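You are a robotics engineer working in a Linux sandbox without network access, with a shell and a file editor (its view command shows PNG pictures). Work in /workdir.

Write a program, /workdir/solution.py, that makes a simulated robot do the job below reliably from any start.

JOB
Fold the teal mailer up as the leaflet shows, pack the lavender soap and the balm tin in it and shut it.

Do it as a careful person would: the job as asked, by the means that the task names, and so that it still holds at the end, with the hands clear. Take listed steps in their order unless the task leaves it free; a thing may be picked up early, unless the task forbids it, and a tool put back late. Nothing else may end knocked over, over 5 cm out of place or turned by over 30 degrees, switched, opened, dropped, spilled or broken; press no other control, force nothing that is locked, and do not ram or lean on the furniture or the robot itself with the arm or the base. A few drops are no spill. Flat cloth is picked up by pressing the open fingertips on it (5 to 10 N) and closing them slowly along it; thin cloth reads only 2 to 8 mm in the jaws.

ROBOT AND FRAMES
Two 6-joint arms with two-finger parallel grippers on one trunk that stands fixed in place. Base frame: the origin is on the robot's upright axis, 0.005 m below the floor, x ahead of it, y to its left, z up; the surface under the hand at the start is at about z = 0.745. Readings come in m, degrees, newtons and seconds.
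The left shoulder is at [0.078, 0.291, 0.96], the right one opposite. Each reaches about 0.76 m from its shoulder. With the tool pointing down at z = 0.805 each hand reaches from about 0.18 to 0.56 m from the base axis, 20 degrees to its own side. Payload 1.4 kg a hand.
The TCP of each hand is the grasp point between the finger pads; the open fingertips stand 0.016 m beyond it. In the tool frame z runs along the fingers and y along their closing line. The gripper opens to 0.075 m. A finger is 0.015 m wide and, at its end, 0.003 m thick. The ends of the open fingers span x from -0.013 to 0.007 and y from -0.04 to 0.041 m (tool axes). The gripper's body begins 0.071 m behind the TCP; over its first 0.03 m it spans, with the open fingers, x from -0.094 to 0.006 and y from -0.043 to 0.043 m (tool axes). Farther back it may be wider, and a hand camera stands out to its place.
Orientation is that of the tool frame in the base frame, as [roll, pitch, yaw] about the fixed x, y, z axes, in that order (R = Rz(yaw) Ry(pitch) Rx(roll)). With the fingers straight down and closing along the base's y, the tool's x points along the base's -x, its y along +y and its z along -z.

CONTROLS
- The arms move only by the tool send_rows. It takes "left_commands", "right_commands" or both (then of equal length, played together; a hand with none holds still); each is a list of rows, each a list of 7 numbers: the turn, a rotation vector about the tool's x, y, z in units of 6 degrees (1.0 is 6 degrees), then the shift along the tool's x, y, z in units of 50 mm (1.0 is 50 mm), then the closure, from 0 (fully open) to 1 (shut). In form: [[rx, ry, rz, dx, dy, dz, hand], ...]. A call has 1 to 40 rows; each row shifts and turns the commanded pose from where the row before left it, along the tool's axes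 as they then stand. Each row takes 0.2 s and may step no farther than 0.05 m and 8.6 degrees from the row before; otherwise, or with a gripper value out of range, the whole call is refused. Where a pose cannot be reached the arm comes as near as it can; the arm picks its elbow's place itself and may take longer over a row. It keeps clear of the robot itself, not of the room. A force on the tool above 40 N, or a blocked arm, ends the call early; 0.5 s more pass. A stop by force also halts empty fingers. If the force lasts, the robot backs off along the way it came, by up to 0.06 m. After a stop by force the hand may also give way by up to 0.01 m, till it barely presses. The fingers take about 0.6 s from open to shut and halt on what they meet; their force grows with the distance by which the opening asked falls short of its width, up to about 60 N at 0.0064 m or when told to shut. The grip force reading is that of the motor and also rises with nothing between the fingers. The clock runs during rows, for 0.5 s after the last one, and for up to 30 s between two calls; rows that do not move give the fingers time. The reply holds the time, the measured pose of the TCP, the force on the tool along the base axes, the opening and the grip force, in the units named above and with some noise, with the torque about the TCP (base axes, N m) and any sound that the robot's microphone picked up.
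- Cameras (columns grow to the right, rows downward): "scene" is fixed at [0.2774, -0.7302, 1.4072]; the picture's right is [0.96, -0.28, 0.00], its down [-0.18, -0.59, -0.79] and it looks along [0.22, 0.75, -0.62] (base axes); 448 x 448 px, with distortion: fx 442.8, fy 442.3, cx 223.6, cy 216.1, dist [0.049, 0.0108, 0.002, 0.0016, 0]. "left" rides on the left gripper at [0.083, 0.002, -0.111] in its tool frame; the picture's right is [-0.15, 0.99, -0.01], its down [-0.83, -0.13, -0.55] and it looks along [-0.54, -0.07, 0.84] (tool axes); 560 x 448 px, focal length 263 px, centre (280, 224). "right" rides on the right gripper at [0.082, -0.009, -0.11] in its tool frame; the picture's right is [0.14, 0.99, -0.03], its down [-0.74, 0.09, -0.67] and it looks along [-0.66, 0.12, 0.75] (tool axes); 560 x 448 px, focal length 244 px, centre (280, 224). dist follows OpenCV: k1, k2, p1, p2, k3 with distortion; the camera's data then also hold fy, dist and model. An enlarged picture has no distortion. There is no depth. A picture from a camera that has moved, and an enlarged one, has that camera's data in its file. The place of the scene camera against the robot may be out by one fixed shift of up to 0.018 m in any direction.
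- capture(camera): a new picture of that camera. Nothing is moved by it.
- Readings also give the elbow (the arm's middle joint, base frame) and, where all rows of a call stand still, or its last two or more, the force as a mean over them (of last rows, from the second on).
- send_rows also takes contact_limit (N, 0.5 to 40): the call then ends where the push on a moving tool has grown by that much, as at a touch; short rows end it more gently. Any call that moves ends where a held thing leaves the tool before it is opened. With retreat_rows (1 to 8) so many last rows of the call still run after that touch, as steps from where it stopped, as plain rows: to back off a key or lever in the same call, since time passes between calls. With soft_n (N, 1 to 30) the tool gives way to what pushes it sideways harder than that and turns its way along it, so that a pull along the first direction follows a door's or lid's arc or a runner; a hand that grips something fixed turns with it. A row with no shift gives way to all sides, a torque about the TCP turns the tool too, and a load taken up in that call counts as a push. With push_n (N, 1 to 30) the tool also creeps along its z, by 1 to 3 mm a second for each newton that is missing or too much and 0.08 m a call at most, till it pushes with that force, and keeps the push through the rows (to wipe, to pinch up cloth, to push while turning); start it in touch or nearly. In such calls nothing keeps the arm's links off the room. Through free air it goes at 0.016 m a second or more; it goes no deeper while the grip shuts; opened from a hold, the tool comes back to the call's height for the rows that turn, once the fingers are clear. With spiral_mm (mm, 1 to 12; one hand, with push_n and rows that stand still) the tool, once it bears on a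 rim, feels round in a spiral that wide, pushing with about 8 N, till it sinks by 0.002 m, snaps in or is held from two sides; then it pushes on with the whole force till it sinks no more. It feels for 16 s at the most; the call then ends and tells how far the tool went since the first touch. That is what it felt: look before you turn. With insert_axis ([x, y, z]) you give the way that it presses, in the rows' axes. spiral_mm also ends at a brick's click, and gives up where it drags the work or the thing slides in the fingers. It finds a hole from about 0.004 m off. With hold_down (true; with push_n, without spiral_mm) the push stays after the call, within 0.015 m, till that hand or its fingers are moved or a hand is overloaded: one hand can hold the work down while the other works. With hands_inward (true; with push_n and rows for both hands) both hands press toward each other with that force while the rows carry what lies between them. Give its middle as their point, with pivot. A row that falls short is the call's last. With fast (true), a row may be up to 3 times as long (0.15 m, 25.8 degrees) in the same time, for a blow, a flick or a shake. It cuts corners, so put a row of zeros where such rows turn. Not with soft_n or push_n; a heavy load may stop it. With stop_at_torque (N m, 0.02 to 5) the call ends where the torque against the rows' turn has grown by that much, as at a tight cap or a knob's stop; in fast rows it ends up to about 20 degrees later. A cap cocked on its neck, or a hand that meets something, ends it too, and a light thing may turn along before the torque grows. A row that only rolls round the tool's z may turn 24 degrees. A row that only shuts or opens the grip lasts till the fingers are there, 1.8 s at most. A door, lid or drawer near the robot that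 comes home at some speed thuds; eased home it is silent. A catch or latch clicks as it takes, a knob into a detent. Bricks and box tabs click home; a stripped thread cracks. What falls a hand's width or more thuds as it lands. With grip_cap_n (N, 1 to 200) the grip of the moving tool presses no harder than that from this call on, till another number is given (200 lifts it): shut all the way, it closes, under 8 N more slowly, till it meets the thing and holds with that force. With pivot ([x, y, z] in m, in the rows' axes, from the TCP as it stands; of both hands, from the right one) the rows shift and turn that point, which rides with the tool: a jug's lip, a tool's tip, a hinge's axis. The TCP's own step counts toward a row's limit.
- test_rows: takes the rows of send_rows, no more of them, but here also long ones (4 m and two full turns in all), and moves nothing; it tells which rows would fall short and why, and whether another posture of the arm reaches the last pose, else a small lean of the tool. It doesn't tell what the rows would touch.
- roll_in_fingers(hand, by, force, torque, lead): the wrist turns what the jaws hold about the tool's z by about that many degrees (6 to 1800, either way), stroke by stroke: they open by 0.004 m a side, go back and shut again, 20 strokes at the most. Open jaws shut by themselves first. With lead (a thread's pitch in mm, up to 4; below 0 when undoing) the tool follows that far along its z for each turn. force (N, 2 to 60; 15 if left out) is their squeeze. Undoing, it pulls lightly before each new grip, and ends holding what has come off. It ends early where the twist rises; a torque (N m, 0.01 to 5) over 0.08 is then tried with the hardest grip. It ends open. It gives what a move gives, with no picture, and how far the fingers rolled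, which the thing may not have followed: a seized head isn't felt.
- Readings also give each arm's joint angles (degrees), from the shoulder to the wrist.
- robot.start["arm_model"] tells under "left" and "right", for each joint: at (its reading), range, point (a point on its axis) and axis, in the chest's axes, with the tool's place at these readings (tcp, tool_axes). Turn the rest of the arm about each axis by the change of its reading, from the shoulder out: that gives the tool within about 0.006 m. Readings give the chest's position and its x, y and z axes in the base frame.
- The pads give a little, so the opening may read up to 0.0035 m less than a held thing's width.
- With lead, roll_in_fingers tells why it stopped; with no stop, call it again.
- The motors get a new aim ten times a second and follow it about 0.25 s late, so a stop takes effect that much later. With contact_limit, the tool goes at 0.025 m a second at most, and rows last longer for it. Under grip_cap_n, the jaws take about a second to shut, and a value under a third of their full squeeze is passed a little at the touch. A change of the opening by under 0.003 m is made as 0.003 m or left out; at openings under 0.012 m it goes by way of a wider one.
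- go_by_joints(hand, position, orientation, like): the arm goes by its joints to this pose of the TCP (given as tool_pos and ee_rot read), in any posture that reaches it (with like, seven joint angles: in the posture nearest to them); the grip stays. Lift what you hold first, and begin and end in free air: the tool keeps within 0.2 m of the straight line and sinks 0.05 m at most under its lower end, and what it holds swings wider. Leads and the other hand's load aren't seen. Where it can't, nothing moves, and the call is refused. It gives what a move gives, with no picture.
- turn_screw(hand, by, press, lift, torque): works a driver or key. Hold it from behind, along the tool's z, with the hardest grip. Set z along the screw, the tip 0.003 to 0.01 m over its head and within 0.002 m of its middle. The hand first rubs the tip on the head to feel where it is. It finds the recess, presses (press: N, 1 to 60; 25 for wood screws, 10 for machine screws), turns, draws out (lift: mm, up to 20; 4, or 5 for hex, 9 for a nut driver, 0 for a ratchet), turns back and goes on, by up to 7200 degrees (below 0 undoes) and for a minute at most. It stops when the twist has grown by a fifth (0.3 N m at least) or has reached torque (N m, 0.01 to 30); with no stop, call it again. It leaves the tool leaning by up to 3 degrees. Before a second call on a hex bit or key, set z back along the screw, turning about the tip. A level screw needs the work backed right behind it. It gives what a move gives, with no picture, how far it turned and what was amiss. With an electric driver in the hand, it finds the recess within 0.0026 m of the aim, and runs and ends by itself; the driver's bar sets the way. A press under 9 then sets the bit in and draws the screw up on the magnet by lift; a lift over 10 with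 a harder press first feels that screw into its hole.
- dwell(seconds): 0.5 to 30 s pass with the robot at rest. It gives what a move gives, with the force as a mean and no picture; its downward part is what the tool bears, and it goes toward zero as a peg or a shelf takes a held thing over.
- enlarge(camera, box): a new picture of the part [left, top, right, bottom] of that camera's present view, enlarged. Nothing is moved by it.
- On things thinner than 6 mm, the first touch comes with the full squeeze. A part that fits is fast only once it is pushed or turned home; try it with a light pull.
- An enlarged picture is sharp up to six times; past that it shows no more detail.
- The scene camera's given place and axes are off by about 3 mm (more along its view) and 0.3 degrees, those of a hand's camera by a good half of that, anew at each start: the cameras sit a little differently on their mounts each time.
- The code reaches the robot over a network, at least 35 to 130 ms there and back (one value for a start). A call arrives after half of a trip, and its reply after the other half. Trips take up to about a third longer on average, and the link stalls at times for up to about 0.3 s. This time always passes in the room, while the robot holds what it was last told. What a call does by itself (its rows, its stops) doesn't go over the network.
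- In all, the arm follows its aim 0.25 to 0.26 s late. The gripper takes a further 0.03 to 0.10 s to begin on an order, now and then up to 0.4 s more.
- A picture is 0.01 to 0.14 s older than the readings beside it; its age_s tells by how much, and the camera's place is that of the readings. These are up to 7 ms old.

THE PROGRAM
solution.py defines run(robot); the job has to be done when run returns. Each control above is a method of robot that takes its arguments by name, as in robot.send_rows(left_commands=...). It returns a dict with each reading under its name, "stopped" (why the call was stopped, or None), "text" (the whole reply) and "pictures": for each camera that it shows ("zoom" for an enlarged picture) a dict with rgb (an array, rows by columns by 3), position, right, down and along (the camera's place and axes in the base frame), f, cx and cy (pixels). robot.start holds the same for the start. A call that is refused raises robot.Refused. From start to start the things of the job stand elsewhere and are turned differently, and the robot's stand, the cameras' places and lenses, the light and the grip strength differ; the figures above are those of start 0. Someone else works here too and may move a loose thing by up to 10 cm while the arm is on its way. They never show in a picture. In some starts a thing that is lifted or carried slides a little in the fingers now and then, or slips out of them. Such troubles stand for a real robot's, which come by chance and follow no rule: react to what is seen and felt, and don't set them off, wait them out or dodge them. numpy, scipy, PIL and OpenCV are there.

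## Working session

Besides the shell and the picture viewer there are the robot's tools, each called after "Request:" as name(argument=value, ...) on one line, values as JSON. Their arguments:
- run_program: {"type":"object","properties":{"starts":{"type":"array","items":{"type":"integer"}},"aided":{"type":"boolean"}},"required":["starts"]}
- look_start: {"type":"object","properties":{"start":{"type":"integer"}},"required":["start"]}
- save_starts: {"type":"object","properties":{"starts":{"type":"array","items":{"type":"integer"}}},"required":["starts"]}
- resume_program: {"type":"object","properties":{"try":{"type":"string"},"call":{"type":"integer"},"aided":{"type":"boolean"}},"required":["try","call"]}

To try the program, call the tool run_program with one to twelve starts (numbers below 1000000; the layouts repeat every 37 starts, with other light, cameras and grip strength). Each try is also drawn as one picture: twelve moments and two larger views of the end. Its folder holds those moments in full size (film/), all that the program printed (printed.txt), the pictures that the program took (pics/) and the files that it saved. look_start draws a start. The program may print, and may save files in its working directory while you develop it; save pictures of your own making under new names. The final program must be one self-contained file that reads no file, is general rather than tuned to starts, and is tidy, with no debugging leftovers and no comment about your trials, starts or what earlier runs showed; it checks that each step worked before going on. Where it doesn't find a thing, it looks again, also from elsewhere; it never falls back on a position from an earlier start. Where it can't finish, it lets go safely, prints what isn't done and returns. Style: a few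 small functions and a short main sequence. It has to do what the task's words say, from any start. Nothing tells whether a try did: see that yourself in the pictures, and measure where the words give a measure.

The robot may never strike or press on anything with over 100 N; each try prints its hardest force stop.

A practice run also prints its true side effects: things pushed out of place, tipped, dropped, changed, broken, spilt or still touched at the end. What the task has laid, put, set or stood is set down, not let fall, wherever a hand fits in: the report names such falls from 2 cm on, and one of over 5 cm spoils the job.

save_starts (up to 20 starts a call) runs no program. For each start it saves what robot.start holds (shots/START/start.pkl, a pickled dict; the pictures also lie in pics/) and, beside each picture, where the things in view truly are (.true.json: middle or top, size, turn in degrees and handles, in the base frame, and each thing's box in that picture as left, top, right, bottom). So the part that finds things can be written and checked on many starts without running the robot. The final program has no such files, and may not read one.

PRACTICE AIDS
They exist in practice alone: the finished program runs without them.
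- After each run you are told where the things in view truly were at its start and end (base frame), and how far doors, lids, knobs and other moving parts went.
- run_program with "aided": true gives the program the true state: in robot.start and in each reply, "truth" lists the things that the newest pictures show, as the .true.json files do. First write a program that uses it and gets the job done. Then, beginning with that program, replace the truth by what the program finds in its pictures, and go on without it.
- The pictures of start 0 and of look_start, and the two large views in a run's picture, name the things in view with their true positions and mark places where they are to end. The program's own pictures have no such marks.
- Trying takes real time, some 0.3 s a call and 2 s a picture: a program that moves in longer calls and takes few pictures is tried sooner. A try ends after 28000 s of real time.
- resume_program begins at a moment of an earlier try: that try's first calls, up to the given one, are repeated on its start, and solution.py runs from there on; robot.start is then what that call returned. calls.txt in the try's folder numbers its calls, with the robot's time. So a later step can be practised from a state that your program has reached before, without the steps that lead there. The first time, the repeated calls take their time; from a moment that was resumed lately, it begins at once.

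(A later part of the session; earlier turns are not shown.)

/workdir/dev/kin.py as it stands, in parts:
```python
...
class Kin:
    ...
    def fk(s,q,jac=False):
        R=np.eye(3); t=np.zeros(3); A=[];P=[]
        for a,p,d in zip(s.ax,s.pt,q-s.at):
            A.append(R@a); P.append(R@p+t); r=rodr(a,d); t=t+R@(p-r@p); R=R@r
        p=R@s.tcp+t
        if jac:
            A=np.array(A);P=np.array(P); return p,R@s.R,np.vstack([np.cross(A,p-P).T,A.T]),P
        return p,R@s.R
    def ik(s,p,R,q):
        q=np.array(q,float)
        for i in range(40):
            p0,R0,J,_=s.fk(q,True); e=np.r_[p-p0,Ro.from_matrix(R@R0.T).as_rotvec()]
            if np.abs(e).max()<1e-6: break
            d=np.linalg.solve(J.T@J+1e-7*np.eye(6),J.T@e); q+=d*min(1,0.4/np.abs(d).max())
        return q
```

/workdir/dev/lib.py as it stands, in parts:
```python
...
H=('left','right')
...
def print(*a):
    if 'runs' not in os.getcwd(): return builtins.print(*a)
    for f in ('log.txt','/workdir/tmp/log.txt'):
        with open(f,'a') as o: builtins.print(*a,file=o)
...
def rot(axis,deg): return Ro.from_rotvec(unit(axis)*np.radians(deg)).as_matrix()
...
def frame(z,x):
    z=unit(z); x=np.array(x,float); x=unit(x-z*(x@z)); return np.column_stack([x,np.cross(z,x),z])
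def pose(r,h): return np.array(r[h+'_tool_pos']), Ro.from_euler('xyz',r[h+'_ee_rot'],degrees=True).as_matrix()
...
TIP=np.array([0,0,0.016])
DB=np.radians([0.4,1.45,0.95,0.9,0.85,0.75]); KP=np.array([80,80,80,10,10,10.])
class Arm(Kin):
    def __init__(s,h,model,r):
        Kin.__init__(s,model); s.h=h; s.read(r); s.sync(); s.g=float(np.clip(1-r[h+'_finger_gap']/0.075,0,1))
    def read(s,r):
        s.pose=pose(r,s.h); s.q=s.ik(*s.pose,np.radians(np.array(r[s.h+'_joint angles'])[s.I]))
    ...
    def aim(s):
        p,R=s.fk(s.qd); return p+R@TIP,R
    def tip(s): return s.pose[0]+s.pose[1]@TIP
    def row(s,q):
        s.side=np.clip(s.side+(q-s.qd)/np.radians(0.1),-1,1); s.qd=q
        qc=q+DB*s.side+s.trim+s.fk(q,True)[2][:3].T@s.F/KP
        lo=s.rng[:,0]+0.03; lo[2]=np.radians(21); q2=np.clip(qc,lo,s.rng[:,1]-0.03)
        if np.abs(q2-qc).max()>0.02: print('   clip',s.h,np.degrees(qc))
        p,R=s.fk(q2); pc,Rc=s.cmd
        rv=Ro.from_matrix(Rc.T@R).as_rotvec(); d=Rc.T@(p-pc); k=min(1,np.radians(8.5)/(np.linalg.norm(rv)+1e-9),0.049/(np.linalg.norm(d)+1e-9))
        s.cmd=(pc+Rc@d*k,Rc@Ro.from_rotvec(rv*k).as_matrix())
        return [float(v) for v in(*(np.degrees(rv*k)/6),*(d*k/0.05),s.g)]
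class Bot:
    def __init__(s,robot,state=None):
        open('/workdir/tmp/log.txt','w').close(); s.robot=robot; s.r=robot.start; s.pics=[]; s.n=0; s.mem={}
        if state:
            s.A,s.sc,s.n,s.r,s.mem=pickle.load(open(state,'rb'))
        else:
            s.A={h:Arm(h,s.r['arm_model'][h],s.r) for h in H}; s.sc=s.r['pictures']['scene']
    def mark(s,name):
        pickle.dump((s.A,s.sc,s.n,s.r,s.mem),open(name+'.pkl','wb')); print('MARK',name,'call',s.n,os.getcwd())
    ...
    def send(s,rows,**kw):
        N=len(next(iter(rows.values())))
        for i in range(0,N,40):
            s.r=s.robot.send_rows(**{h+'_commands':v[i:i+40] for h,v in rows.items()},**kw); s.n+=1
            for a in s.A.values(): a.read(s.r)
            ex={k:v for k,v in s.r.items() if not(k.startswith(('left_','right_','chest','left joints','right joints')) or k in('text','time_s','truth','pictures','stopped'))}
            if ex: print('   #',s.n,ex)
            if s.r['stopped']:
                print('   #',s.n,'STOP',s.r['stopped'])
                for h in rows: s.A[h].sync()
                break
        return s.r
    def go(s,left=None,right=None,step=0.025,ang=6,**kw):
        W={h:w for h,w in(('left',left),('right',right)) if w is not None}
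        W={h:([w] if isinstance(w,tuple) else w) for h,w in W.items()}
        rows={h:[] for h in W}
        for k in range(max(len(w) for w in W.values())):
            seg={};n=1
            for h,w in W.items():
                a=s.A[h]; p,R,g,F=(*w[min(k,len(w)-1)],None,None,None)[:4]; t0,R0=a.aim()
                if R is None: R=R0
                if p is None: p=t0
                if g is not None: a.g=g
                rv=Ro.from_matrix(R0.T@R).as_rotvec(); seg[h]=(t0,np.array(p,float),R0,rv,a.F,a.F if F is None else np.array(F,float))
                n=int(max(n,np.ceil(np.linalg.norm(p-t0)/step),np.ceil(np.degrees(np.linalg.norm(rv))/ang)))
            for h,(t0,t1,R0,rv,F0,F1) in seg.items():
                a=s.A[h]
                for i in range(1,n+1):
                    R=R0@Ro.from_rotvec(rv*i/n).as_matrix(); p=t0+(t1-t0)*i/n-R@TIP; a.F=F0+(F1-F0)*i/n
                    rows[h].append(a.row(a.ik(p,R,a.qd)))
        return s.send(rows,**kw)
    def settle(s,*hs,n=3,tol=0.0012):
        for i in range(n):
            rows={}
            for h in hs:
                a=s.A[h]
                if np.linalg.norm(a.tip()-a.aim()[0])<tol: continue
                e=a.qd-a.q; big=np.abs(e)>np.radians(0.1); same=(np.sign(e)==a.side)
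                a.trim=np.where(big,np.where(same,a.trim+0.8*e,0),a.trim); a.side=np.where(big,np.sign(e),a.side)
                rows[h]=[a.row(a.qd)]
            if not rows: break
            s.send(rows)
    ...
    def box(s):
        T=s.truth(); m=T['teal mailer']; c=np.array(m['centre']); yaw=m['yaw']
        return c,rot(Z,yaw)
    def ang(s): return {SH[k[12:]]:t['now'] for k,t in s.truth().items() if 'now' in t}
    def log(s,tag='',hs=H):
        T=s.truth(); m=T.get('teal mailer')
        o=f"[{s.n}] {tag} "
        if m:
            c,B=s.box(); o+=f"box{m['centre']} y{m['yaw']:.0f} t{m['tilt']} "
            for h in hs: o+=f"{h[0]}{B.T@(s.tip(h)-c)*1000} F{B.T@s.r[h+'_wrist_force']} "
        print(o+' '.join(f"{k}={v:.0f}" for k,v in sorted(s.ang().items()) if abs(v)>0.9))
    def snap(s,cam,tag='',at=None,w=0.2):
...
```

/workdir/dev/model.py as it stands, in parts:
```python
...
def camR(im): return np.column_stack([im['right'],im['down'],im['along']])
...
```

View /workdir/tmp/a.png

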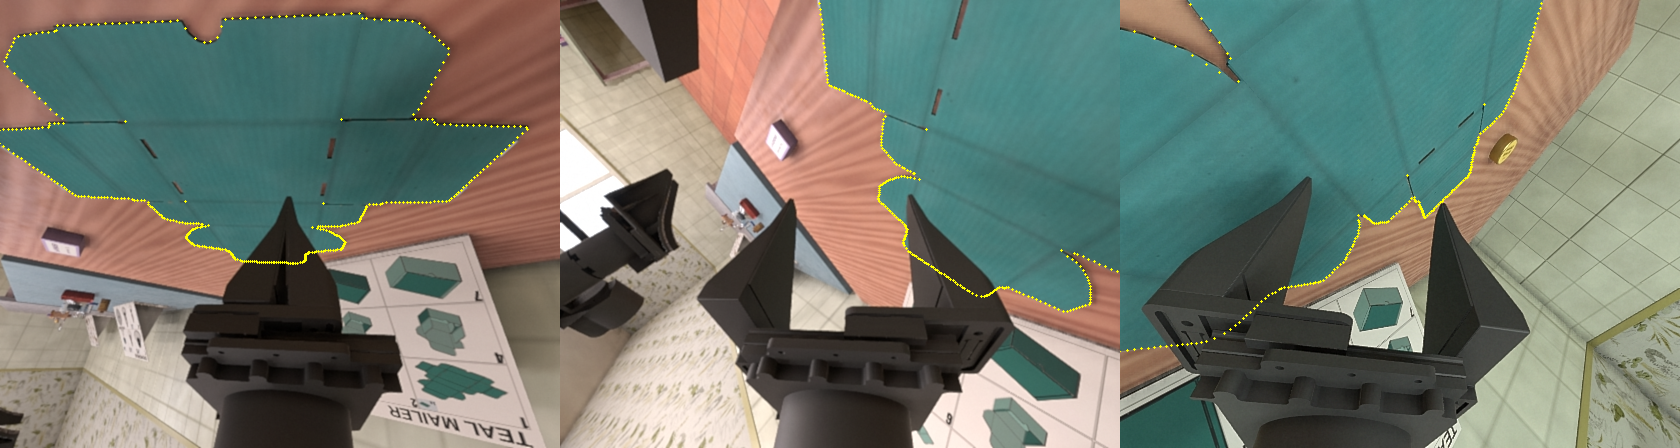

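```bash
cd /workdir && sed -i "s/k in('text','time_s','truth','pictures','stopped')/k in('text','time_s','truth','pictures','stopped','stops so far') or k.startswith('stopped in')/" dev/lib.py && cat > tmp/an3.py <<'EOF'
import sys; sys.path.insert(0,'dev')
from lib import *
from model import *
from scipy.optimize import least_squares
np.set_printoptions(precision=2)
M,out=pickle.load(open('tmp/fit.pkl','rb'))
def truebox(r):
    T={t['name']:t for t in r['truth']}; m=T['teal mailer']; return np.array(m['centre']),rot(Z,m['yaw'])
for h in H:
    K=Kin(M[h]); rows=[]
    for hh,side,r,im,f in out:
        if hh!=h: continue
        c,B=truebox(r); R,t,A=f[:3]; C=camR(im); Ct=B@R.T; pt=c-Ct@t; dR=Ct@C.T; p,Rt=pose(r,h); tip=p+Rt@TIP; tt=pt+dR@(tip-im['position'])
        q=np.radians(np.array(r[h+'_joint angles'])[K.I]); _,_,J,P=K.fk(q,True); ax=J[3:].T; J=np.vstack([np.cross(ax,tip-P).T,ax.T])
        ms=[(2,1.5,(P[1]+P[2])/2),(3,1.0,(P[2]+P[3])/2),(4,.45,P[4]),(5,.4,P[5]),(6,.7,p+Rt@[-0.04,0,-0.09])]
        g=np.array([sum(m*9.8*np.cross(x-P[j],-Z)@ax[j] for n,m,x in ms if j<n) for j in range(6)])
        rows.append((np.r_[tt-tip,Ro.from_matrix(dR).as_rotvec()],J,side,g,Rt,tip-c,q))
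    Wt=np.array([1e3]*3+[1/np.radians(.25)]*3)
    def test(names):
        Am=[];y=[]
        for e,J,side,g,Rt,d,q in rows:
            cols={'off':J*np.radians(1),'toolrot':np.vstack([np.cross(Rt.T,Rt@TIP).T,Rt])*np.radians(1),'toolpos':np.vstack([Rt,0*Rt])*1e-3,'back':J*side*np.radians(1),'back0':(J*side*np.radians(1))[:,:1],'flex':(J*g*np.radians(1))[:,1:5],'gs':(J*np.tanh(g/0.05)*np.radians(1))[:,3:],
             'box':np.c_[np.vstack([np.eye(3),np.zeros((3,3))])*1e-3,np.r_[np.cross(Z,d),Z]*np.radians(1)]}
            Am.append(np.hstack([cols[n] for n in names])*Wt[:,None]); y.append(e*Wt)
        Am=np.vstack(Am);y=np.hstack(y); x=np.linalg.solve(Am.T@Am+0.2*np.eye(Am.shape[1]),Am.T@y); r=(y-Am@x).reshape(-1,6)
        print(h,'rms',r.std(0)*[1,1,1,.25,.25,.25]); i=0
        for n in names: k=cols[n].shape[1]; print('    ',n,x[i:i+k]); i+=k
    test(['off']);test(['off','toolrot','back0']);test(['off','toolrot','toolpos','back','flex','gs','box'])
EOF
python3 tmp/an3.py
```

```text
left rms [1.81 2.41 1.13 0.22 0.28 0.27]
     off [-1.01  1.2  -1.65  3.25 -0.04  2.17]
left rms [1.43 1.77 1.07 0.24 0.26 0.19]
     off [-0.83  1.06 -1.47  2.99  0.15  1.09]
     toolrot [ 0.09  0.3  -1.25]
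     back0 [-0.22]
left rms [0.81 0.75 0.55 0.12 0.12 0.18]
     off [-0.96 -0.   -0.67  1.72  0.21  1.48]
     toolrot [-0.01  0.   -1.58]
     toolpos [ 1.54  0.1  -0.6 ]
     back [-0.2  -0.09 -0.    0.01 -0.07 -0.1 ]
     flex [ 0.04  0.06  0.31 -0.3 ]
     gs [0.67 0.09 0.08]
     box [ 3.43 -2.41 -0.12 -0.97]
right rms [2.25 3.04 2.32 0.28 0.28 0.23]
     off [ 0.91 -1.99  3.21 -3.16  1.26 -2.11]
right rms [2.33 2.95 2.23 0.27 0.26 0.25]
     off [ 0.85 -1.88  3.04 -2.93  1.19 -1.23]
     toolrot [-0.01 -0.27 -1.02]
     back0 [-0.02]
right rms [0.52 0.74 0.87 0.11 0.12 0.15]
     off [ 0.92 -0.69 -0.22 -1.99  0.91 -1.67]
     toolrot [-0.04 -0.14 -1.3 ]
     toolpos [ 4.03 -0.46 -1.7 ]
     back [-0.16 -0.07 -0.03 -0.   -0.01 -0.02]
     flex [0.06 0.01 0.44 0.04]
     gs [0.16 0.09 0.64]
     box [-4.58 -3.32 -0.39 -1.01]
```

```bash
cd /workdir
cat > dev/calib.py <<'EOF'
from lib import *
from model import *
MU=np.r_[np.zeros(6),-0.15,0.04,0.04,0.3,0.1,0.3,0.1,0.3,np.zeros(6)]
SD=np.r_[1,1,1,2,2,2,0.08,0.04,0.04,0.2,0.2,0.3,0.2,0.3,[0.2]*3,[2]*3]
def calibrate(A,obs,c,B,boxsd=(10,10,10,1)):
    """obs: (h,q,side,im,fit)"""
    n=len(MU); rows=[];ys=[]
    for h,q,side,im,f in obs:
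        a=A[h]; R,t,info=f[:3]; C=camR(im); Ct=B@R.T; pt=c-Ct@t; dR=Ct@C.T
        p,Rt,J,P=a.fk(q,True); tip=p+Rt@TIP; ax=J[3:].T; J=np.vstack([np.cross(ax,tip-P).T,ax.T]); lever=tip-im['position']
        e=np.r_[pt+dR@lever-tip,Ro.from_matrix(dR).as_rotvec()]
        M=np.zeros((6,2*n+4)); k=H.index(h)*n; d=np.radians(1)
        M[:,k:k+n]=np.hstack([J@a.feat(q,side),np.vstack([np.cross(Rt.T,lever).T,Rt])*d,np.vstack([Rt,0*Rt])*1e-3])
        M[:3,-4:-1]=-np.eye(3)*1e-3; M[:,-1]=-np.r_[np.cross(Z,tip-c),Z]*d
        G=np.block([[Ct@np.cross(np.eye(3),C.T@lever).T,Ct],[Ct,np.zeros((3,3))]])
        S=G@np.linalg.inv(info)@G.T+np.diag([0.0006**2]*3+[np.radians(.13)**2]*3); L=np.linalg.inv(np.linalg.cholesky(S))
        rows.append(L@M); ys.append(L@e)
    rows=np.array(rows); ys=np.array(ys); mu=np.r_[MU,MU,0,0,0,0]; sd=np.r_[SD,SD,boxsd]; w=np.ones(len(ys))
    for it in range(5):
        M=(rows*w[:,None,None]).reshape(-1,len(mu)); y=(ys*w[:,None]).ravel()
        x=mu+np.linalg.solve(M.T@M+np.diag(sd**-2.),M.T@(y-M@mu)); r=np.linalg.norm(ys-rows@x,axis=1); w=1/np.sqrt(1+(r/5)**2)
    for i,h in enumerate(H): A[h].theta=x[i*n:i*n+14]; A[h].mount=x[i*n+14:i*n+20]; print(h,np.round(x[i*n:i*n+n],2).tolist())
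    print('box',x[-4:],'res',r)
    return c+x[-4:-1]/1000,rot(Z,x[-1])@B
EOF
python3 - <<'EOF'
s=open('dev/lib.py').read()
s=s.replace("Kin.__init__(s,model); s.h=h;","Kin.__init__(s,model); s.h=h; s.theta=np.zeros(14); s.mount=np.zeros(6);")
s=s.replace("""        p,R=s.fk(s.qd); return p+R@TIP,R
    def tip(s): return s.pose[0]+s.pose[1]@TIP
""","""        return s.true(s.qd,0*s.side)
    def tip(s): return s.true(s.q,s.side)[0]
    def feat(s,q,side):
        p,Rt,J,P=s.fk(q,True); ax=J[3:].T
        xs=np.array([(P[1]+P[2])/2,(P[2]+P[3])/2,P[4],P[5],p+Rt@[-0.04,0,-0.09]]); ms=9.8*np.array([1.5,1,.45,.4,.7])
        g=np.array([np.cross(ms[max(j-1,0):]@(xs[max(j-1,0):]-P[j]),-Z)@ax[j] for j in range(6)])
        return np.radians(np.hstack([np.eye(6),np.diag(side)[:,:1],np.diag(g)[:,1:5],np.diag(np.tanh(g/0.05))[:,3:]]))
    def true(s,q,side):
        p,R=s.fk(q+s.feat(q,side)@s.theta); return p+R@TIP,R
    def solve(s,tip,R,q0=None):
        qt=s.ik(tip-R@TIP,R,s.qd if q0 is None else q0); q=qt
        for i in range(2): q=qt-s.feat(q,np.zeros(6))@s.theta
        return q
""")
s=s.replace("p=t0+(t1-t0)*i/n-R@TIP; a.F","p=t0+(t1-t0)*i/n; a.F").replace("a.row(a.ik(p,R,a.qd))","a.row(a.solve(p,R))")
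s=s.replace("DB=np.radians([0.4,","DB=np.radians([0.55,").replace("e=a.qd-a.q; big","e=a.qd-a.q; e[0]-=np.radians(a.theta[6])*a.side[0]; big")
open('dev/lib.py','w').write(s)
EOF
cat > tmp/c1.py <<'EOF'
import sys; sys.path.insert(0,'dev')
from calib import *
M,out=pickle.load(open('tmp/fit.pkl','rb')); A={h:Arm(h,M[h],out[0][2]) for h in H}
obs=[(h,A[h].ik(*pose(r,h),np.radians(np.array(r[h+'_joint angles'])[A[h].I])),side,im,f) for h,side,r,im,f in out if r['truth'][0]['centre'][0]==0.438]
print(len(obs)); calibrate(A,obs,np.array([0.438,-0.008,0.748]),rot(Z,-132))
pickle.dump({h:(A[h].theta,A[h].mount) for h in H},open('tmp/cal1.pkl','wb'))
EOF
python3 tmp/c1.py
cat > solution.py <<'EOF'
import sys; sys.path.insert(0,'/workdir/dev')
from lib import *
def run(robot):
    b=Bot(robot); c,B=b.box(); P=lambda x,y,z: c+B@np.array([x,y,z])/1000
    for h,(t,m) in pickle.load(open('/workdir/tmp/cal1.pkl','rb')).items(): b.A[h].theta=t
    RR=B@rot(Y,35)@frame(-Z,-Y); RL=B@rot(X,40)@frame(-Z,X)
    b.go(left=(P(-30,-135,120),RL,1),right=(P(40,30,120),RR,1)); b.log('above')
    b.go(left=(P(-30,-135,15),RL,1),right=(P(40,30,15),RR,1),step=0.012); b.log('near')
    b.settle(*H); b.log('near')
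    for z in (8,4,2,0,-1):
        b.go(left=(P(-30,-135,z),),right=(P(40,30,z),)); b.log(f'z{z}')
    b.go(right=(None,None,None,-10*Z)); b.log('press')
    b.mem['cB']=c,B; b.mark('a')
    b.snap('left')
    for y in (-130,-125,-120,-115,-110,-105):
        b.go(left=(P(-30,y,-1),)); b.log(f'y{y}',['left'])
    b.snap('left')
    for a in (3,6,10,20,30,45,60):
        r=52; t=np.radians(a)
        b.go(left=(P(-30,-56.5-r*np.cos(t),r*np.sin(t)),),step=0.005); b.log(f'a{a}',['left'])
    b.snap('scene','',P(0,-60,30),0.15); b.snap('left'); b.mark('b')
EOF
```

```text
16
left [0.0, 0.0, 0.0, 0.0, 0.0, 0.0, -0.15, 0.04, 0.04, 0.3, 0.1, 0.3, 0.1, 0.3, 0.0, 0.0, 0.0, 0.0, 0.0, 0.0]
right [0.17, -0.35, -0.66, -1.98, 0.87, -3.03, -0.17, 0.05, 0.04, 0.4, 0.21, 0.22, 0.07, 0.54, -0.02, -0.09, -0.04, 3.76, 0.24, -1.51]
box [ 9.6 -1.   0.7  0.4] res [1.1 1.7 1.7 1.9 4.4 3.  2.5 2.5 2.6 1.7 2.  1.5 1.5 2.5 1.8 1.2]
```

Request:
run_program(starts=[1], aided=true)

```text
start 1: the program ran to its end; ended at 27 s after 28 calls; force stops 0; side effects: gift is still touched; picture: runs/010_start1/film.png
truly, at the start (base frame, m): teal mailer middle [0.441, -0.004, 0.748], turned -132.0 degrees; lavender soap middle [0.339, -0.403, 0.758], turned 98.0 degrees; teal mailer inside top [0.444, -0.007, 0.75], turned -132.0 degrees; balm tin middle [0.503, 0.25, 0.755], turned 106.0 degrees; teal mailer right inner wall middle [0.313, -0.147, 0.748], turned to 0.0 degrees (shut 90.0, open 0.0); teal mailer right wall top middle [0.336, -0.121, 0.748], turned to 0.0 degrees (shut 90.0, open 0.0); teal mailer right outer wall middle [0.36, -0.094, 0.748], turned to -0.0 degrees (shut 90.0, open 0.0); teal mailer right front ear middle [0.302, -0.027, 0.748],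 turned to -0.0 degrees (shut 90.0, open 0.0); teal mailer right back ear middle [0.433, -0.144, 0.748], turned to 0.0 degrees (shut 90.0, open 0.0); teal mailer front wall middle [0.375, 0.055, 0.748], turned to 0.0 degrees (shut 90.0, open 0.0); teal mailer back wall middle [0.507, -0.063, 0.748], turned to -0.0 degrees (shut 90.0, open 0.0); teal mailer right lid wing middle [0.505, -0.197, 0.748], turned to 0.0 degrees (shut 90.0, open 0.0); teal mailer left front ear middle [0.449, 0.136, 0.748], turned to -0.0 degrees (shut 90.0, open 0.0); teal mailer lid middle [0.572, -0.122, 0.748], turned to -0.0 degrees (shut 90.0, open 0.0); teal mailer left outer wall middle [0.521, 0.086, 0.748], turned to -0.0 degrees (shut 90.0, open 0.0); teal mailer left back ear middle [0.579, 0.019, 0.748], turned to 0.0 degrees (shut 90.0, open 0.0)
truly, at the end (base frame, m): teal mailer middle [0.446, -0.008, 0.748], turned -133.0 degrees; lavender soap middle [0.339, -0.403, 0.758], turned 98.0 degrees; teal mailer inside top [0.449, -0.011, 0.75], turned -133.0 degrees; balm tin middle [0.503, 0.25, 0.755], turned 106.0 degrees; teal mailer front wall middle [0.381, 0.052, 0.748], turned to 0.0 degrees (shut 90.0, open 0.0); teal mailer right outer wall middle [0.364, -0.097, 0.748], turned to 0.0 degrees (shut 90.0, open 0.0); teal mailer back wall middle [0.512, -0.069, 0.748], turned to 0.0 degrees (shut 90.0, open 0.0); teal mailer right back ear middle [0.436, -0.149, 0.748], turned to 0.0 degrees (shut 90.0, open 0.0); teal mailer left front ear middle [0.457, 0.132, 0.748], turned to 0.0 degrees (shut 90.0, open 0.0); teal mailer right wall top middle [0.34, -0.124, 0.748], turned to -0.0 degrees (shut 90.0, open 0.0); teal mailer right front ear middle [0.307, -0.03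, 0.748], turned to 0.0 degrees (shut 90.0, open 0.0); teal mailer left outer wall middle [0.528, 0.081, 0.748], turned to 0.0 degrees (shut 90.0, open 0.0); teal mailer right inner wall middle [0.316, -0.15, 0.748], turned to -0.0 degrees (shut 90.0, open 0.0); teal mailer right lid wing middle [0.508, -0.202, 0.748], turned to 0.0 degrees (shut 90.0, open 0.0); teal mailer lid middle [0.576, -0.128, 0.748], turned to -0.0 degrees (shut 90.0, open 0.0); teal mailer left wall top middle [0.553, 0.107, 0.748], turned to 0.0 degrees (shut 90.0, open 0.0)
truly, parts that move: teal mailer right inner wall turns from 90 (shut) to 0 (open) degrees: 0 at the start, 0 to 0 on the way, -0 at the end; teal mailer right wall top turns from 90 (shut) to 0 (open) degrees: 0 at the start, 0 to 0 on the way, -0 at the end; teal mailer right outer wall turns from 90 (shut) to 0 (open) degrees: -0 at the start, -0 to -0 on the way, 0 at the end; teal mailer right front ear turns from 90 (shut) to 0 (open) degrees: -0 at the start, -0 to -0 on the way, 0 at the end; teal mailer right back ear turns from 90 (shut) to 0 (open) degrees: 0 at the start, 0 to 0 on the way, 0 at the end; teal mailer front wall turns from 90 (shut) to 0 (open) degrees: 0 at the start, 0 to 0 on the way, 0 at the end; teal mailer back wall turns from 90 (shut) to 0 (open) degrees: -0 at the start, -0 to -0 on the way, 0 at the end; teal mailer right lid wing turns from 90 (shut) to 0 (open) degrees: 0 at the start, 0 to 0 on the way, 0 at the end
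```

```bash
cd /workdir && cut -c1-220 tmp/log.txt | head -50
```

```text
[1] above box[0.441, -0.004, 0.748] y-132 t0 l[ -27.2 -139.4  114.4] F[ 0.8 -0.1  1.3] r[ 42.4  28.8 115. ] F[-0.2 -0.1  0.3] 
[2] near box[0.441, -0.004, 0.748] y-132 t0 l[ -25.7 -143.2    8.7] F[1.  0.4 1. ] r[45.8 26.1  9.5] F[-0.6  0.2  1.3] 
[5] near box[0.441, -0.004, 0.748] y-132 t0 l[ -28.8 -136.6   13.9] F[ 0.8  1.  -1.4] r[39. 32. 16.] F[ 0.2  0.5 -1.4] 
[6] z8 box[0.441, -0.004, 0.748] y-132 t0 l[ -27.6 -141.2    1.6] F[ 0.2 -2.3  4.1] r[41.6 30.8  6.6] F[1.3 0.2 0.8] 
[7] z4 box[0.441, -0.004, 0.748] y-132 t0 l[ -27.7 -141.1    1.3] F[ 0.1 -6.5  8.2] r[40.9 31.1  3. ] F[1.2 0.3 1.8] 
[8] z2 box[0.441, -0.004, 0.748] y-132 t0 l[ -26.8 -140.8    0.8] F[-0.8 -7.  11.2] r[40.4 31.4  1.5] F[0.3 0.6 1.2] 
[9] z0 box[0.441, -0.004, 0.748] y-132 t0 l[ -26.6 -140.7    0.7] F[-1.  -9.4 12.2] r[39.3 31.8  1.4] F[ 0.4 -0.7  1.4] 
[10] z-1 box[0.441, -0.004, 0.748] y-132 t0 l[ -26.6 -140.2    0.6] F[ -1.2 -10.2  14.7] r[38.7 32.   1.4] F[ 2.3 -1.5  2.8] 
[11] press box[0.441, -0.004, 0.748] y-132 t0 l[ -26.5 -140.1    0.9] F[-0.4 -9.1 12.8] r[40.3 32.7 -0.5] F[ 2.1  0.2 10.2] 
MARK a call 11 /workdir/runs/010_start1
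[13] y-130 box[0.441, -0.004, 0.748] y-132 t0 l[ -27.9 -139.2    0.8] F[ -1.5 -12.5  15.4] 
[14] y-125 box[0.441, -0.004, 0.748] y-132 t0 l[ -29.1 -135.2    0.8] F[ -1.8 -13.9  17.6] 
[15] y-120 box[0.441, -0.004, 0.748] y-132 t0 l[ -30.5 -131.4    0.6] F[ -2.5 -15.   19. ] 
[16] y-115 box[0.441, -0.004, 0.748] y-132 t0 l[ -31.4 -127.     0.7] F[ -2.9 -16.3  19.4] 
[17] y-110 box[0.444, -0.007, 0.748] y-132 t0 l[ -32.8 -124.3    1.1] F[ -2.2 -14.6  16.6] 
[18] y-105 box[0.446, -0.008, 0.748] y-133 t0 l[ -30.4 -123.5    1.1] F[ -4.  -16.3  17.2] 
[20] a3 box[0.446, -0.008, 0.748] y-133 t0 l[ -29.  -123.2    2.7] F[-2.3 -2.7  3.5] 
[21] a6 box[0.446, -0.008, 0.748] y-133 t0 l[ -29.1 -123.1    3.5] F[-0.3 -2.6  1.4] 
[22] a10 box[0.446, -0.008, 0.748] y-133 t0 l[ -26.9 -121.2    6.2] F[-0.1 -0.1 -1.9] 
[23] a20 box[0.446, -0.008, 0.748] y-133 t0 l[ -28.3 -111.8   19.1] F[-0.7 -0.3 -0.5] 
[24] a30 box[0.446, -0.008, 0.748] y-133 t0 l[ -28.7 -109.1   25.6] F[-0.4 -0.5 -0.9] 
[25] a45 box[0.446, -0.008, 0.748] y-133 t0 l[ -28.6 -101.1   37. ] F[-0.6 -0.8 -1.9] 
[26] a60 box[0.446, -0.008, 0.748] y-133 t0 l[-28.9 -90.3  43.5] F[ 0.3  0.8 -1.4] 
MARK b call 28 /workdir/runs/010_start1
```

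```bash
cd /workdir && sed -i 's/==0.438/==0.441/; s/\[0.438,-0.008,0.748\]),rot(Z,-132))/[0.441,-0.004,0.748]),rot(Z,-131.7),(.4,.4,.4,.2))/' tmp/c1.py && python3 tmp/c1.py && python3 - <<'EOF'
s=open('dev/lib.py').read()
s=s.replace("s.side=np.clip(s.side+(q-s.qd)/np.radians(0.1),-1,1); s.qd=q","side=np.clip(s.side+(q-s.qd)/np.radians(0.1),-1,1); s.trim*=np.clip(1-np.abs(side-s.side),0,1)*np.exp(-np.abs(q-s.qd)/0.2); s.side=side; s.qd=q")
open('dev/lib.py','w').write(s)
EOF
cat > solution.py <<'EOF'
import sys; sys.path.insert(0,'/workdir/dev')
from lib import *
def run(robot):
    b=Bot(robot)
    for h,(t,m) in pickle.load(open('/workdir/tmp/cal1.pkl','rb')).items(): b.A[h].theta=t
    c,B=b.box(); P=lambda x,y,z: c+B@np.array([x,y,z])/1000
    RR=B@rot(Y,45)@frame(-Z,-Y)
    b.go(right=(P(40,40,120),RR,1)); b.go(right=(P(40,40,10),RR,1),step=0.012); b.go(right=(P(40,40,0),RR,1,-15*Z),step=0.003)
    for lean in (12,25,40):
        c,B=b.box()
        RL=B@rot(X,lean)@frame(-Z,-X); o=RL[:,1]*0.0375; o*=np.sign(o[2])
        Q=lambda y,z:(P(-40,y,z)+o,RL,0)
        b.go(left=Q(-130,100)); b.go(left=Q(-130,10),step=0.012); b.log('near',['left'])
        b.settle('left'); b.log('near',['left'])
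        for z in (5,2,0,-1.5):
            b.go(left=Q(-130,z)); b.log(f'z{z}',['left'])
        for y in (-125,-120,-116,-112):
            b.go(left=Q(y,-1.5)); b.log(f'y{y}',['left'])
        b.snap('left')
        for a in (3,6,10,20,30):
            r=56; t=np.radians(a)
            b.go(left=Q(-56.5-r*np.cos(t),r*np.sin(t)-1.5),step=0.005); b.log(f'a{a}',['left'])
        b.snap('scene','',P(0,-60,30),0.15); b.snap('left')
        if b.ang()['F']>10: break
    b.mark('b')
EOF
```

```text
32
left [-0.98, 1.09, -1.17, 1.93, 0.19, 3.03, -0.23, -0.01, 0.01, 0.32, -0.03, 0.57, 0.06, 0.17, 0.01, 0.05, -0.05, 0.95, 0.86, -0.99]
right [1.07, -1.0, 0.7, -2.29, 0.82, -3.05, -0.15, 0.04, 0.05, 0.23, 0.13, 0.25, 0.14, 0.39, -0.14, -0.32, -0.03, 5.1, -0.2, -2.34]
box [-0.7  0.8 -0.2  0.7] res [4.  2.7 2.6 3.8 2.8 2.3 3.1 2.5 2.3 3.4 1.9 3.1 2.7 4.4 5.4 3.7 2.3 1.6 3.3 1.4 3.1 4.7 2.2 2.6 1.1 1.8 1.5 2.5 2.6 1.2 3.1 1.3]
```

Request:
run_program(starts=[1], aided=true)

```text
start 1: the program ran to its end; ended at 70 s after 66 calls; force stops 0; side effects: gift is still touched; picture: runs/011_start1/film.png
truly, at the start (base frame, m): teal mailer middle [0.441, -0.004, 0.748], turned -132.0 degrees; lavender soap middle [0.339, -0.403, 0.758], turned 98.0 degrees; teal mailer inside top [0.444, -0.007, 0.75], turned -132.0 degrees; balm tin middle [0.503, 0.25, 0.755], turned 106.0 degrees; teal mailer right inner wall middle [0.313, -0.147, 0.748], turned to 0.0 degrees (shut 90.0, open 0.0); teal mailer right wall top middle [0.336, -0.121, 0.748], turned to 0.0 degrees (shut 90.0, open 0.0); teal mailer right outer wall middle [0.36, -0.094, 0.748], turned to -0.0 degrees (shut 90.0, open 0.0); teal mailer right front ear middle [0.302, -0.027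, 0.748], turned to -0.0 degrees (shut 90.0, open 0.0); teal mailer right back ear middle [0.433, -0.144, 0.748], turned to 0.0 degrees (shut 90.0, open 0.0); teal mailer front wall middle [0.375, 0.055, 0.748], turned to 0.0 degrees (shut 90.0, open 0.0); teal mailer back wall middle [0.507, -0.063, 0.748], turned to -0.0 degrees (shut 90.0, open 0.0); teal mailer right lid wing middle [0.505, -0.197, 0.748], turned to 0.0 degrees (shut 90.0, open 0.0); teal mailer left front ear middle [0.449, 0.136, 0.748], turned to -0.0 degrees (shut 90.0, open 0.0); teal mailer lid middle [0.572, -0.122, 0.748], turned to -0.0 degrees (shut 90.0, open 0.0); teal mailer left outer wall middle [0.521, 0.086, 0.748], turned to -0.0 degrees (shut 90.0, open 0.0); teal mailer left back ear middle [0.579, 0.019, 0.748], turned to 0.0 degrees (shut 90.0, open 0.0)
truly, at the end (base frame, m): teal mailer middle [0.441, -0.003, 0.748], turned -132.0 degrees; lavender soap middle [0.339, -0.403, 0.758], turned 98.0 degrees; teal mailer inside top [0.444, -0.006, 0.75], turned -132.0 degrees; balm tin middle [0.503, 0.25, 0.755], turned 106.0 degrees; teal mailer right back ear middle [0.433, -0.144, 0.748], turned to 0.0 degrees (shut 90.0, open 0.0); teal mailer back wall middle [0.508, -0.063, 0.748], turned to 0.0 degrees (shut 90.0, open 0.0); teal mailer front wall middle [0.375, 0.056, 0.748], turned to -0.0 degrees (shut 90.0, open 0.0); teal mailer right outer wall middle [0.361, -0.093, 0.748], turned to 0.0 degrees (shut 90.0, open 0.0); teal mailer left front ear middle [0.449, 0.137, 0.748], turned to -0.0 degrees (shut 90.0, open 0.0); teal mailer right wall top middle [0.337, -0.12, 0.748], turned to -0.0 degrees (shut 90.0, open 0.0); teal mailer left outer wall middle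 [0.522, 0.087, 0.748], turned to 0.0 degrees (shut 90.0, open 0.0); teal mailer right front ear middle [0.303, -0.027, 0.748], turned to 0.0 degrees (shut 90.0, open 0.0); teal mailer right inner wall middle [0.313, -0.146, 0.748], turned to -0.0 degrees (shut 90.0, open 0.0); teal mailer right lid wing middle [0.506, -0.196, 0.748], turned to 0.0 degrees (shut 90.0, open 0.0); teal mailer lid middle [0.573, -0.121, 0.748], turned to -0.0 degrees (shut 90.0, open 0.0); teal mailer left wall top middle [0.546, 0.114, 0.748], turned to -0.0 degrees (shut 90.0, open 0.0)
truly, parts that move: teal mailer right inner wall turns from 90 (shut) to 0 (open) degrees: 0 at the start, 0 to 0 on the way, -0 at the end; teal mailer right wall top turns from 90 (shut) to 0 (open) degrees: 0 at the start, 0 to 0 on the way, -0 at the end; teal mailer right outer wall turns from 90 (shut) to 0 (open) degrees: -0 at the start, -0 to -0 on the way, 0 at the end; teal mailer right front ear turns from 90 (shut) to 0 (open) degrees: -0 at the start, -0 to -0 on the way, 0 at the end; teal mailer right back ear turns from 90 (shut) to 0 (open) degrees: 0 at the start, 0 to 0 on the way, 0 at the end; teal mailer front wall turns from 90 (shut) to 0 (open) degrees: 0 at the start, 0 to 0 on the way, -0 at the end; teal mailer back wall turns from 90 (shut) to 0 (open) degrees: -0 at the start, -0 to -0 on the way, 0 at the end; teal mailer right lid wing turns from 90 (shut) to 0 (open) degrees: 0 at the start, 0 to 0 on the way, 0 at the end
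```

```bash
cd /workdir && cut -c1-220 tmp/log.txt | head -60
```

```text
[5] near box[0.441, -0.004, 0.748] y-132 t0 l[-38.8 -99.3  13.6] F[ 0.8 -0.9  0.1] 
[8] near box[0.441, -0.004, 0.748] y-132 t0 l[-40.6 -93.   17.6] F[ 0.2 -1.7  1.7] 
[9] z5 box[0.441, -0.004, 0.748] y-132 t0 l[-40.2 -95.4  11.6] F[0.  0.8 0.3] 
[10] z2 box[0.441, -0.004, 0.748] y-132 t0 l[-40.8 -95.1   7.9] F[-0.3  0.8  0.3] 
[11] z0 box[0.441, -0.004, 0.748] y-132 t0 l[-40.7 -96.1   5.5] F[0.3 1.  1.4] 
[12] z-1.5 box[0.441, -0.004, 0.748] y-132 t0 l[-40.7 -96.1   5.4] F[ 1.4 -0.8  2.6] 
[13] y-125 box[0.441, -0.004, 0.748] y-132 t0 l[-41.3 -95.8   4.8] F[ 0.6 -2.7  3.6] 
[14] y-120 box[0.441, -0.004, 0.748] y-132 t0 l[-41.1 -95.3   4.5] F[ 1.2 -4.6  3.3] 
[15] y-116 box[0.441, -0.004, 0.748] y-132 t0 l[-41.5 -95.    3.9] F[ 1.  -3.7  4.2] 
[16] y-112 box[0.441, -0.004, 0.748] y-132 t0 l[-42.  -94.8   3.5] F[ 0.9 -4.   5.1] 
[18] a3 box[0.441, -0.004, 0.748] y-132 t0 l[-42.7 -88.7   6.3] F[ 0.6  1.2 -0.5] 
[19] a6 box[0.441, -0.004, 0.748] y-132 t0 l[-42.9 -85.8   8.2] F[-0.5 -0.2 -0.8] 
[20] a10 box[0.441, -0.004, 0.748] y-132 t0 l[-43.2 -80.7  14.1] F[-0.5  0.7 -1.8] 
[21] a20 box[0.441, -0.004, 0.748] y-132 t0 l[-43.7 -74.2  24.3] F[-0.2  0.2 -1.4] 
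[22] a30 box[0.441, -0.004, 0.748] y-132 t0 l[-44.5 -70.7  32.6] F[-0.  -0.1 -0.8] 
[26] near box[0.441, -0.004, 0.748] y-132 t0 l[ -38.5 -103.3   19.3] F[-0.3  0.4  0.2] 
[29] near box[0.441, -0.004, 0.748] y-132 t0 l[-40.8 -95.9  25.4] F[ 0.1 -0.2 -0.9] 
[30] z5 box[0.441, -0.004, 0.748] y-132 t0 l[-40.  -99.9  16.5] F[0.8 0.2 0.4] 
[31] z2 box[0.441, -0.004, 0.748] y-132 t0 l[ -39.9 -102.2   14. ] F[ 1.  -1.6  3.6] 
[32] z0 box[0.441, -0.004, 0.748] y-132 t0 l[ -40.  -102.1   13.9] F[ 0.8 -1.9  5.3] 
[33] z-1.5 box[0.441, -0.004, 0.748] y-132 t0 l[ -40.1 -102.2   13.8] F[ 1.4 -3.3  6.8] 
[34] y-125 box[0.441, -0.004, 0.748] y-132 t0 l[ -41.4 -101.2   13. ] F[ 3.  -5.7  9. ] 
[35] y-120 box[0.441, -0.004, 0.748] y-132 t0 l[ -41.3 -100.7   12.8] F[ 2.3 -6.6 10.2] 
[36] y-116 box[0.441, -0.004, 0.748] y-132 t0 l[ -41.5 -100.4   12.3] F[ 0.8 -7.3 11.8] 
[37] y-112 box[0.441, -0.004, 0.748] y-132 t0 l[ -41.6 -100.2   11.6] F[ 1.8 -8.2 13.2] 
[39] a3 box[0.441, -0.004, 0.748] y-132 t0 l[-42.3 -99.5  13. ] F[ 2.  -4.9  6.6] 
[40] a6 box[0.441, -0.004, 0.748] y-132 t0 l[-43.6 -82.8  22.1] F[ 0.3 -0.4 -0.1] 
[41] a10 box[0.441, -0.004, 0.748] y-132 t0 l[-43.2 -82.2  22.7] F[ 0.3  0.3 -0.7] 
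[42] a20 box[0.441, -0.003, 0.748] y-132 t0 l[-43.2 -74.6  34.4] F[-0.7  0.  -1.3] 
[43] a30 box[0.441, -0.003, 0.748] y-132 t0 l[-44.  -70.9  43. ] F[ 0.3 -0.  -0.6] 
[47] near box[0.441, -0.003, 0.748] y-132 t0 l[ -38.1 -108.4   26.5] F[0.8 0.2 1. ] 
[50] near box[0.441, -0.003, 0.748] y-132 t0 l[ -40.2 -100.3   35.6] F[ 0.1 -0.6 -1.8] 
[51] z5 box[0.441, -0.003, 0.748] y-132 t0 l[ -38.7 -103.9   24.4] F[ 0.7 -1.2  1.1] 
[52] z2 box[0.441, -0.003, 0.748] y-132 t0 l[ -38.9 -101.1   23.6] F[ 0.4 -1.2  4.2] 
[53] z0 box[0.441, -0.003, 0.748] y-132 t0 l[ -39.  -101.3   23.3] F[ 1.9 -3.6  6.1] 
[54] z-1.5 box[0.441, -0.003, 0.748] y-132 t0 l[ -38.9 -101.5   23.3] F[ 1.7 -5.6  9.5] 
[55] y-125 box[0.441, -0.003, 0.748] y-132 t0 l[ -39.1 -101.1   22.9] F[  4.2 -13.5  18.7] 
[56] y-120 box[0.441, -0.003, 0.748] y-132 t0 l[ -39.9 -100.4   22.1] F[  4.3 -16.   22.5] 
[57] y-116 box[0.441, -0.003, 0.748] y-132 t0 l[ -40.7 -100.4   21.7] F[  4.8 -18.   25.2] 
[58] y-112 box[0.441, -0.003, 0.748] y-132 t0 l[ -41.2 -100.1   21.1] F[  4.9 -19.2  27.1] 
[60] a3 box[0.441, -0.003, 0.748] y-132 t0 l[-40.5 -99.5  22.6] F[ 1.6 -9.1 10.6] 
[61] a6 box[0.441, -0.003, 0.748] y-132 t0 l[-42.  -84.1  33.1] F[0.1 0.1 0.3] 
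[62] a10 box[0.441, -0.003, 0.748] y-132 t0 l[-41.6 -83.3  33.8] F[ 0.2 -0.7 -1.1] 
[63] a20 box[0.441, -0.003, 0.748] y-132 t0 l[-42.1 -78.7  44.3] F[-0.1  0.4 -0.5] 
[64] a30 box[0.441, -0.003, 0.748] y-132 t0 l[-42.1 -75.3  52.7] F[ 0.6 -0.2 -1.4] 
MARK b call 66 /workdir/runs/011_start1
```

```bash
cd /workdir && cat > solution.py <<'EOF'
import sys; sys.path.insert(0,'/workdir/dev')
from lib import *
def run(robot):
    b=Bot(robot)
    for h,(t,m) in pickle.load(open('/workdir/tmp/cal1.pkl','rb')).items(): b.A[h].theta=t
    c,B=b.box(); P=lambda x,y,z: c+B@np.array([x,y,z])/1000
    RR=B@rot(Y,45)@frame(-Z,-Y)
    b.go(right=(P(20,40,120),RR,1)); b.go(right=(P(20,40,10),RR,1),step=0.012); b.go(right=(P(20,40,0),RR,1,-18*Z),step=0.003)
    for lean in (10,20,35):
        c,B=b.box()
        RL=B@rot(X,lean)@frame(-Z,-X); o=RL[:,1]*0.0375; o*=np.sign(o[2])
        Q=lambda y,z,f=0,n=0:(P(-40,y,z)+o,RL,0,B@[0,f,-n])
        b.go(left=Q(-126,100)); b.go(left=Q(-126,12),step=0.012)
        b.go(left=Q(-126,-1.5),step=0.002); b.log('down',['left'])
        for y,f in ((-124,1),(-122,2),(-121,3),(-120,4),(-120,5)):
            b.go(left=Q(y,-1.5,f,0.5),step=0.001); b.log(f'y{y}',['left'])
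        b.snap('left')
        for a in (1,2,4,6,10,20,30):
            r=63; t=np.radians(a)
            b.go(left=Q(-56.5-r*np.cos(t),r*np.sin(t)-1.5,4 if a<15 else 2),step=0.002); b.log(f'a{a}',['left'])
        b.snap('scene','',P(0,-60,30),0.15); b.snap('left')
        if b.ang()['F']>10: break
    b.mark('b')
EOF
```

```text
(no output)
```

Request:
run_program(starts=[1], aided=true)

```text
start 1: the program ran to its end; ended at 76 s after 57 calls; force stops 0; side effects: gift is still touched; picture: runs/012_start1/film.png
truly, at the start (base frame, m): teal mailer middle [0.441, -0.004, 0.748], turned -132.0 degrees; lavender soap middle [0.339, -0.403, 0.758], turned 98.0 degrees; teal mailer inside top [0.444, -0.007, 0.75], turned -132.0 degrees; balm tin middle [0.503, 0.25, 0.755], turned 106.0 degrees; teal mailer right inner wall middle [0.313, -0.147, 0.748], turned to 0.0 degrees (shut 90.0, open 0.0); teal mailer right wall top middle [0.336, -0.121, 0.748], turned to 0.0 degrees (shut 90.0, open 0.0); teal mailer right outer wall middle [0.36, -0.094, 0.748], turned to -0.0 degrees (shut 90.0, open 0.0); teal mailer right front ear middle [0.302, -0.027, 0.748], turned to -0.0 degrees (shut 90.0, open 0.0); teal mailer right back ear middle [0.433, -0.144, 0.748], turned to 0.0 degrees (shut 90.0, open 0.0); teal mailer front wall middle [0.375, 0.055, 0.748], turned to 0.0 degrees (shut 90.0, open 0.0); teal mailer back wall middle [0.507, -0.063, 0.748], turned to -0.0 degrees (shut 90.0, open 0.0); teal mailer right lid wing middle [0.505, -0.197, 0.748], turned to 0.0 degrees (shut 90.0, open 0.0); teal mailer left front ear middle [0.449, 0.136, 0.748], turned to -0.0 degrees (shut 90.0, open 0.0); teal mailer lid middle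 [0.572, -0.122, 0.748], turned to -0.0 degrees (shut 90.0, open 0.0); teal mailer left outer wall middle [0.521, 0.086, 0.748], turned to -0.0 degrees (shut 90.0, open 0.0); teal mailer left back ear middle [0.579, 0.019, 0.748], turned to 0.0 degrees (shut 90.0, open 0.0)
truly, at the end (base frame, m): teal mailer middle [0.442, -0.003, 0.748], turned -132.0 degrees; lavender soap middle [0.339, -0.403, 0.758], turned 98.0 degrees; teal mailer inside top [0.445, -0.006, 0.75], turned -132.0 degrees; balm tin middle [0.503, 0.25, 0.755], turned 106.0 degrees; teal mailer back wall middle [0.508, -0.063, 0.748], turned to 0.0 degrees (shut 90.0, open 0.0); teal mailer front wall middle [0.376, 0.056, 0.749], turned to 1.0 degrees (shut 90.0, open 0.0); teal mailer right back ear middle [0.433, -0.144, 0.748], turned to 0.0 degrees (shut 90.0, open 0.0); teal mailer right outer wall middle [0.361, -0.093, 0.748], turned to 0.0 degrees (shut 90.0, open 0.0); teal mailer left front ear middle [0.45, 0.137, 0.749], turned to 0.0 degrees (shut 90.0, open 0.0); teal mailer right wall top middle [0.337, -0.12, 0.748], turned to -0.0 degrees (shut 90.0, open 0.0); teal mailer left outer wall middle [0.522, 0.087, 0.748], turned to 0.0 degrees (shut 90.0, open 0.0); teal mailer lid middle [0.573, -0.121, 0.748], turned to -0.0 degrees (shut 90.0, open 0.0); teal mailer right front ear middle [0.303, -0.027, 0.749], turned to -0.0 degrees (shut 90.0, open 0.0); teal mailer right lid wing middle [0.506, -0.197, 0.748], turned to 0.0 degrees (shut 90.0, open 0.0); teal mailer left back ear middle [0.58, 0.02, 0.748], turned to 0.0 degrees (shut 90.0, open 0.0); teal mailer left wall top middle [0.546, 0.113, 0.748], turned to -0.0 degrees (shut 90.0, open 0.0)
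truly, parts that move: teal mailer right inner wall turns from 90 (shut) to 0 (open) degrees: 0 at the start, 0 to 0 on the way, -0 at the end; teal mailer right wall top turns from 90 (shut) to 0 (open) degrees: 0 at the start, 0 to 0 on the way, -0 at the end; teal mailer right outer wall turns from 90 (shut) to 0 (open) degrees: -0 at the start, -0 to -0 on the way, 0 at the end; teal mailer right front ear turns from 90 (shut) to 0 (open) degrees: -0 at the start, -0 to -0 on the way, -0 at the end; teal mailer right back ear turns from 90 (shut) to 0 (open) degrees: 0 at the start, 0 to 0 on the way, 0 at the end; teal mailer front wall turns from 90 (shut) to 0 (open) degrees: 0 at the start, 0 to 4.6 on the way, 1 at the end; teal mailer back wall turns from 90 (shut) to 0 (open) degrees: -0 at the start, -0 to -0 on the way, 0 at the end; teal mailer right lid wing turns from 90 (shut) to 0 (open) degrees: 0 at the start, 0 to 0 on the way, 0 at the end
```

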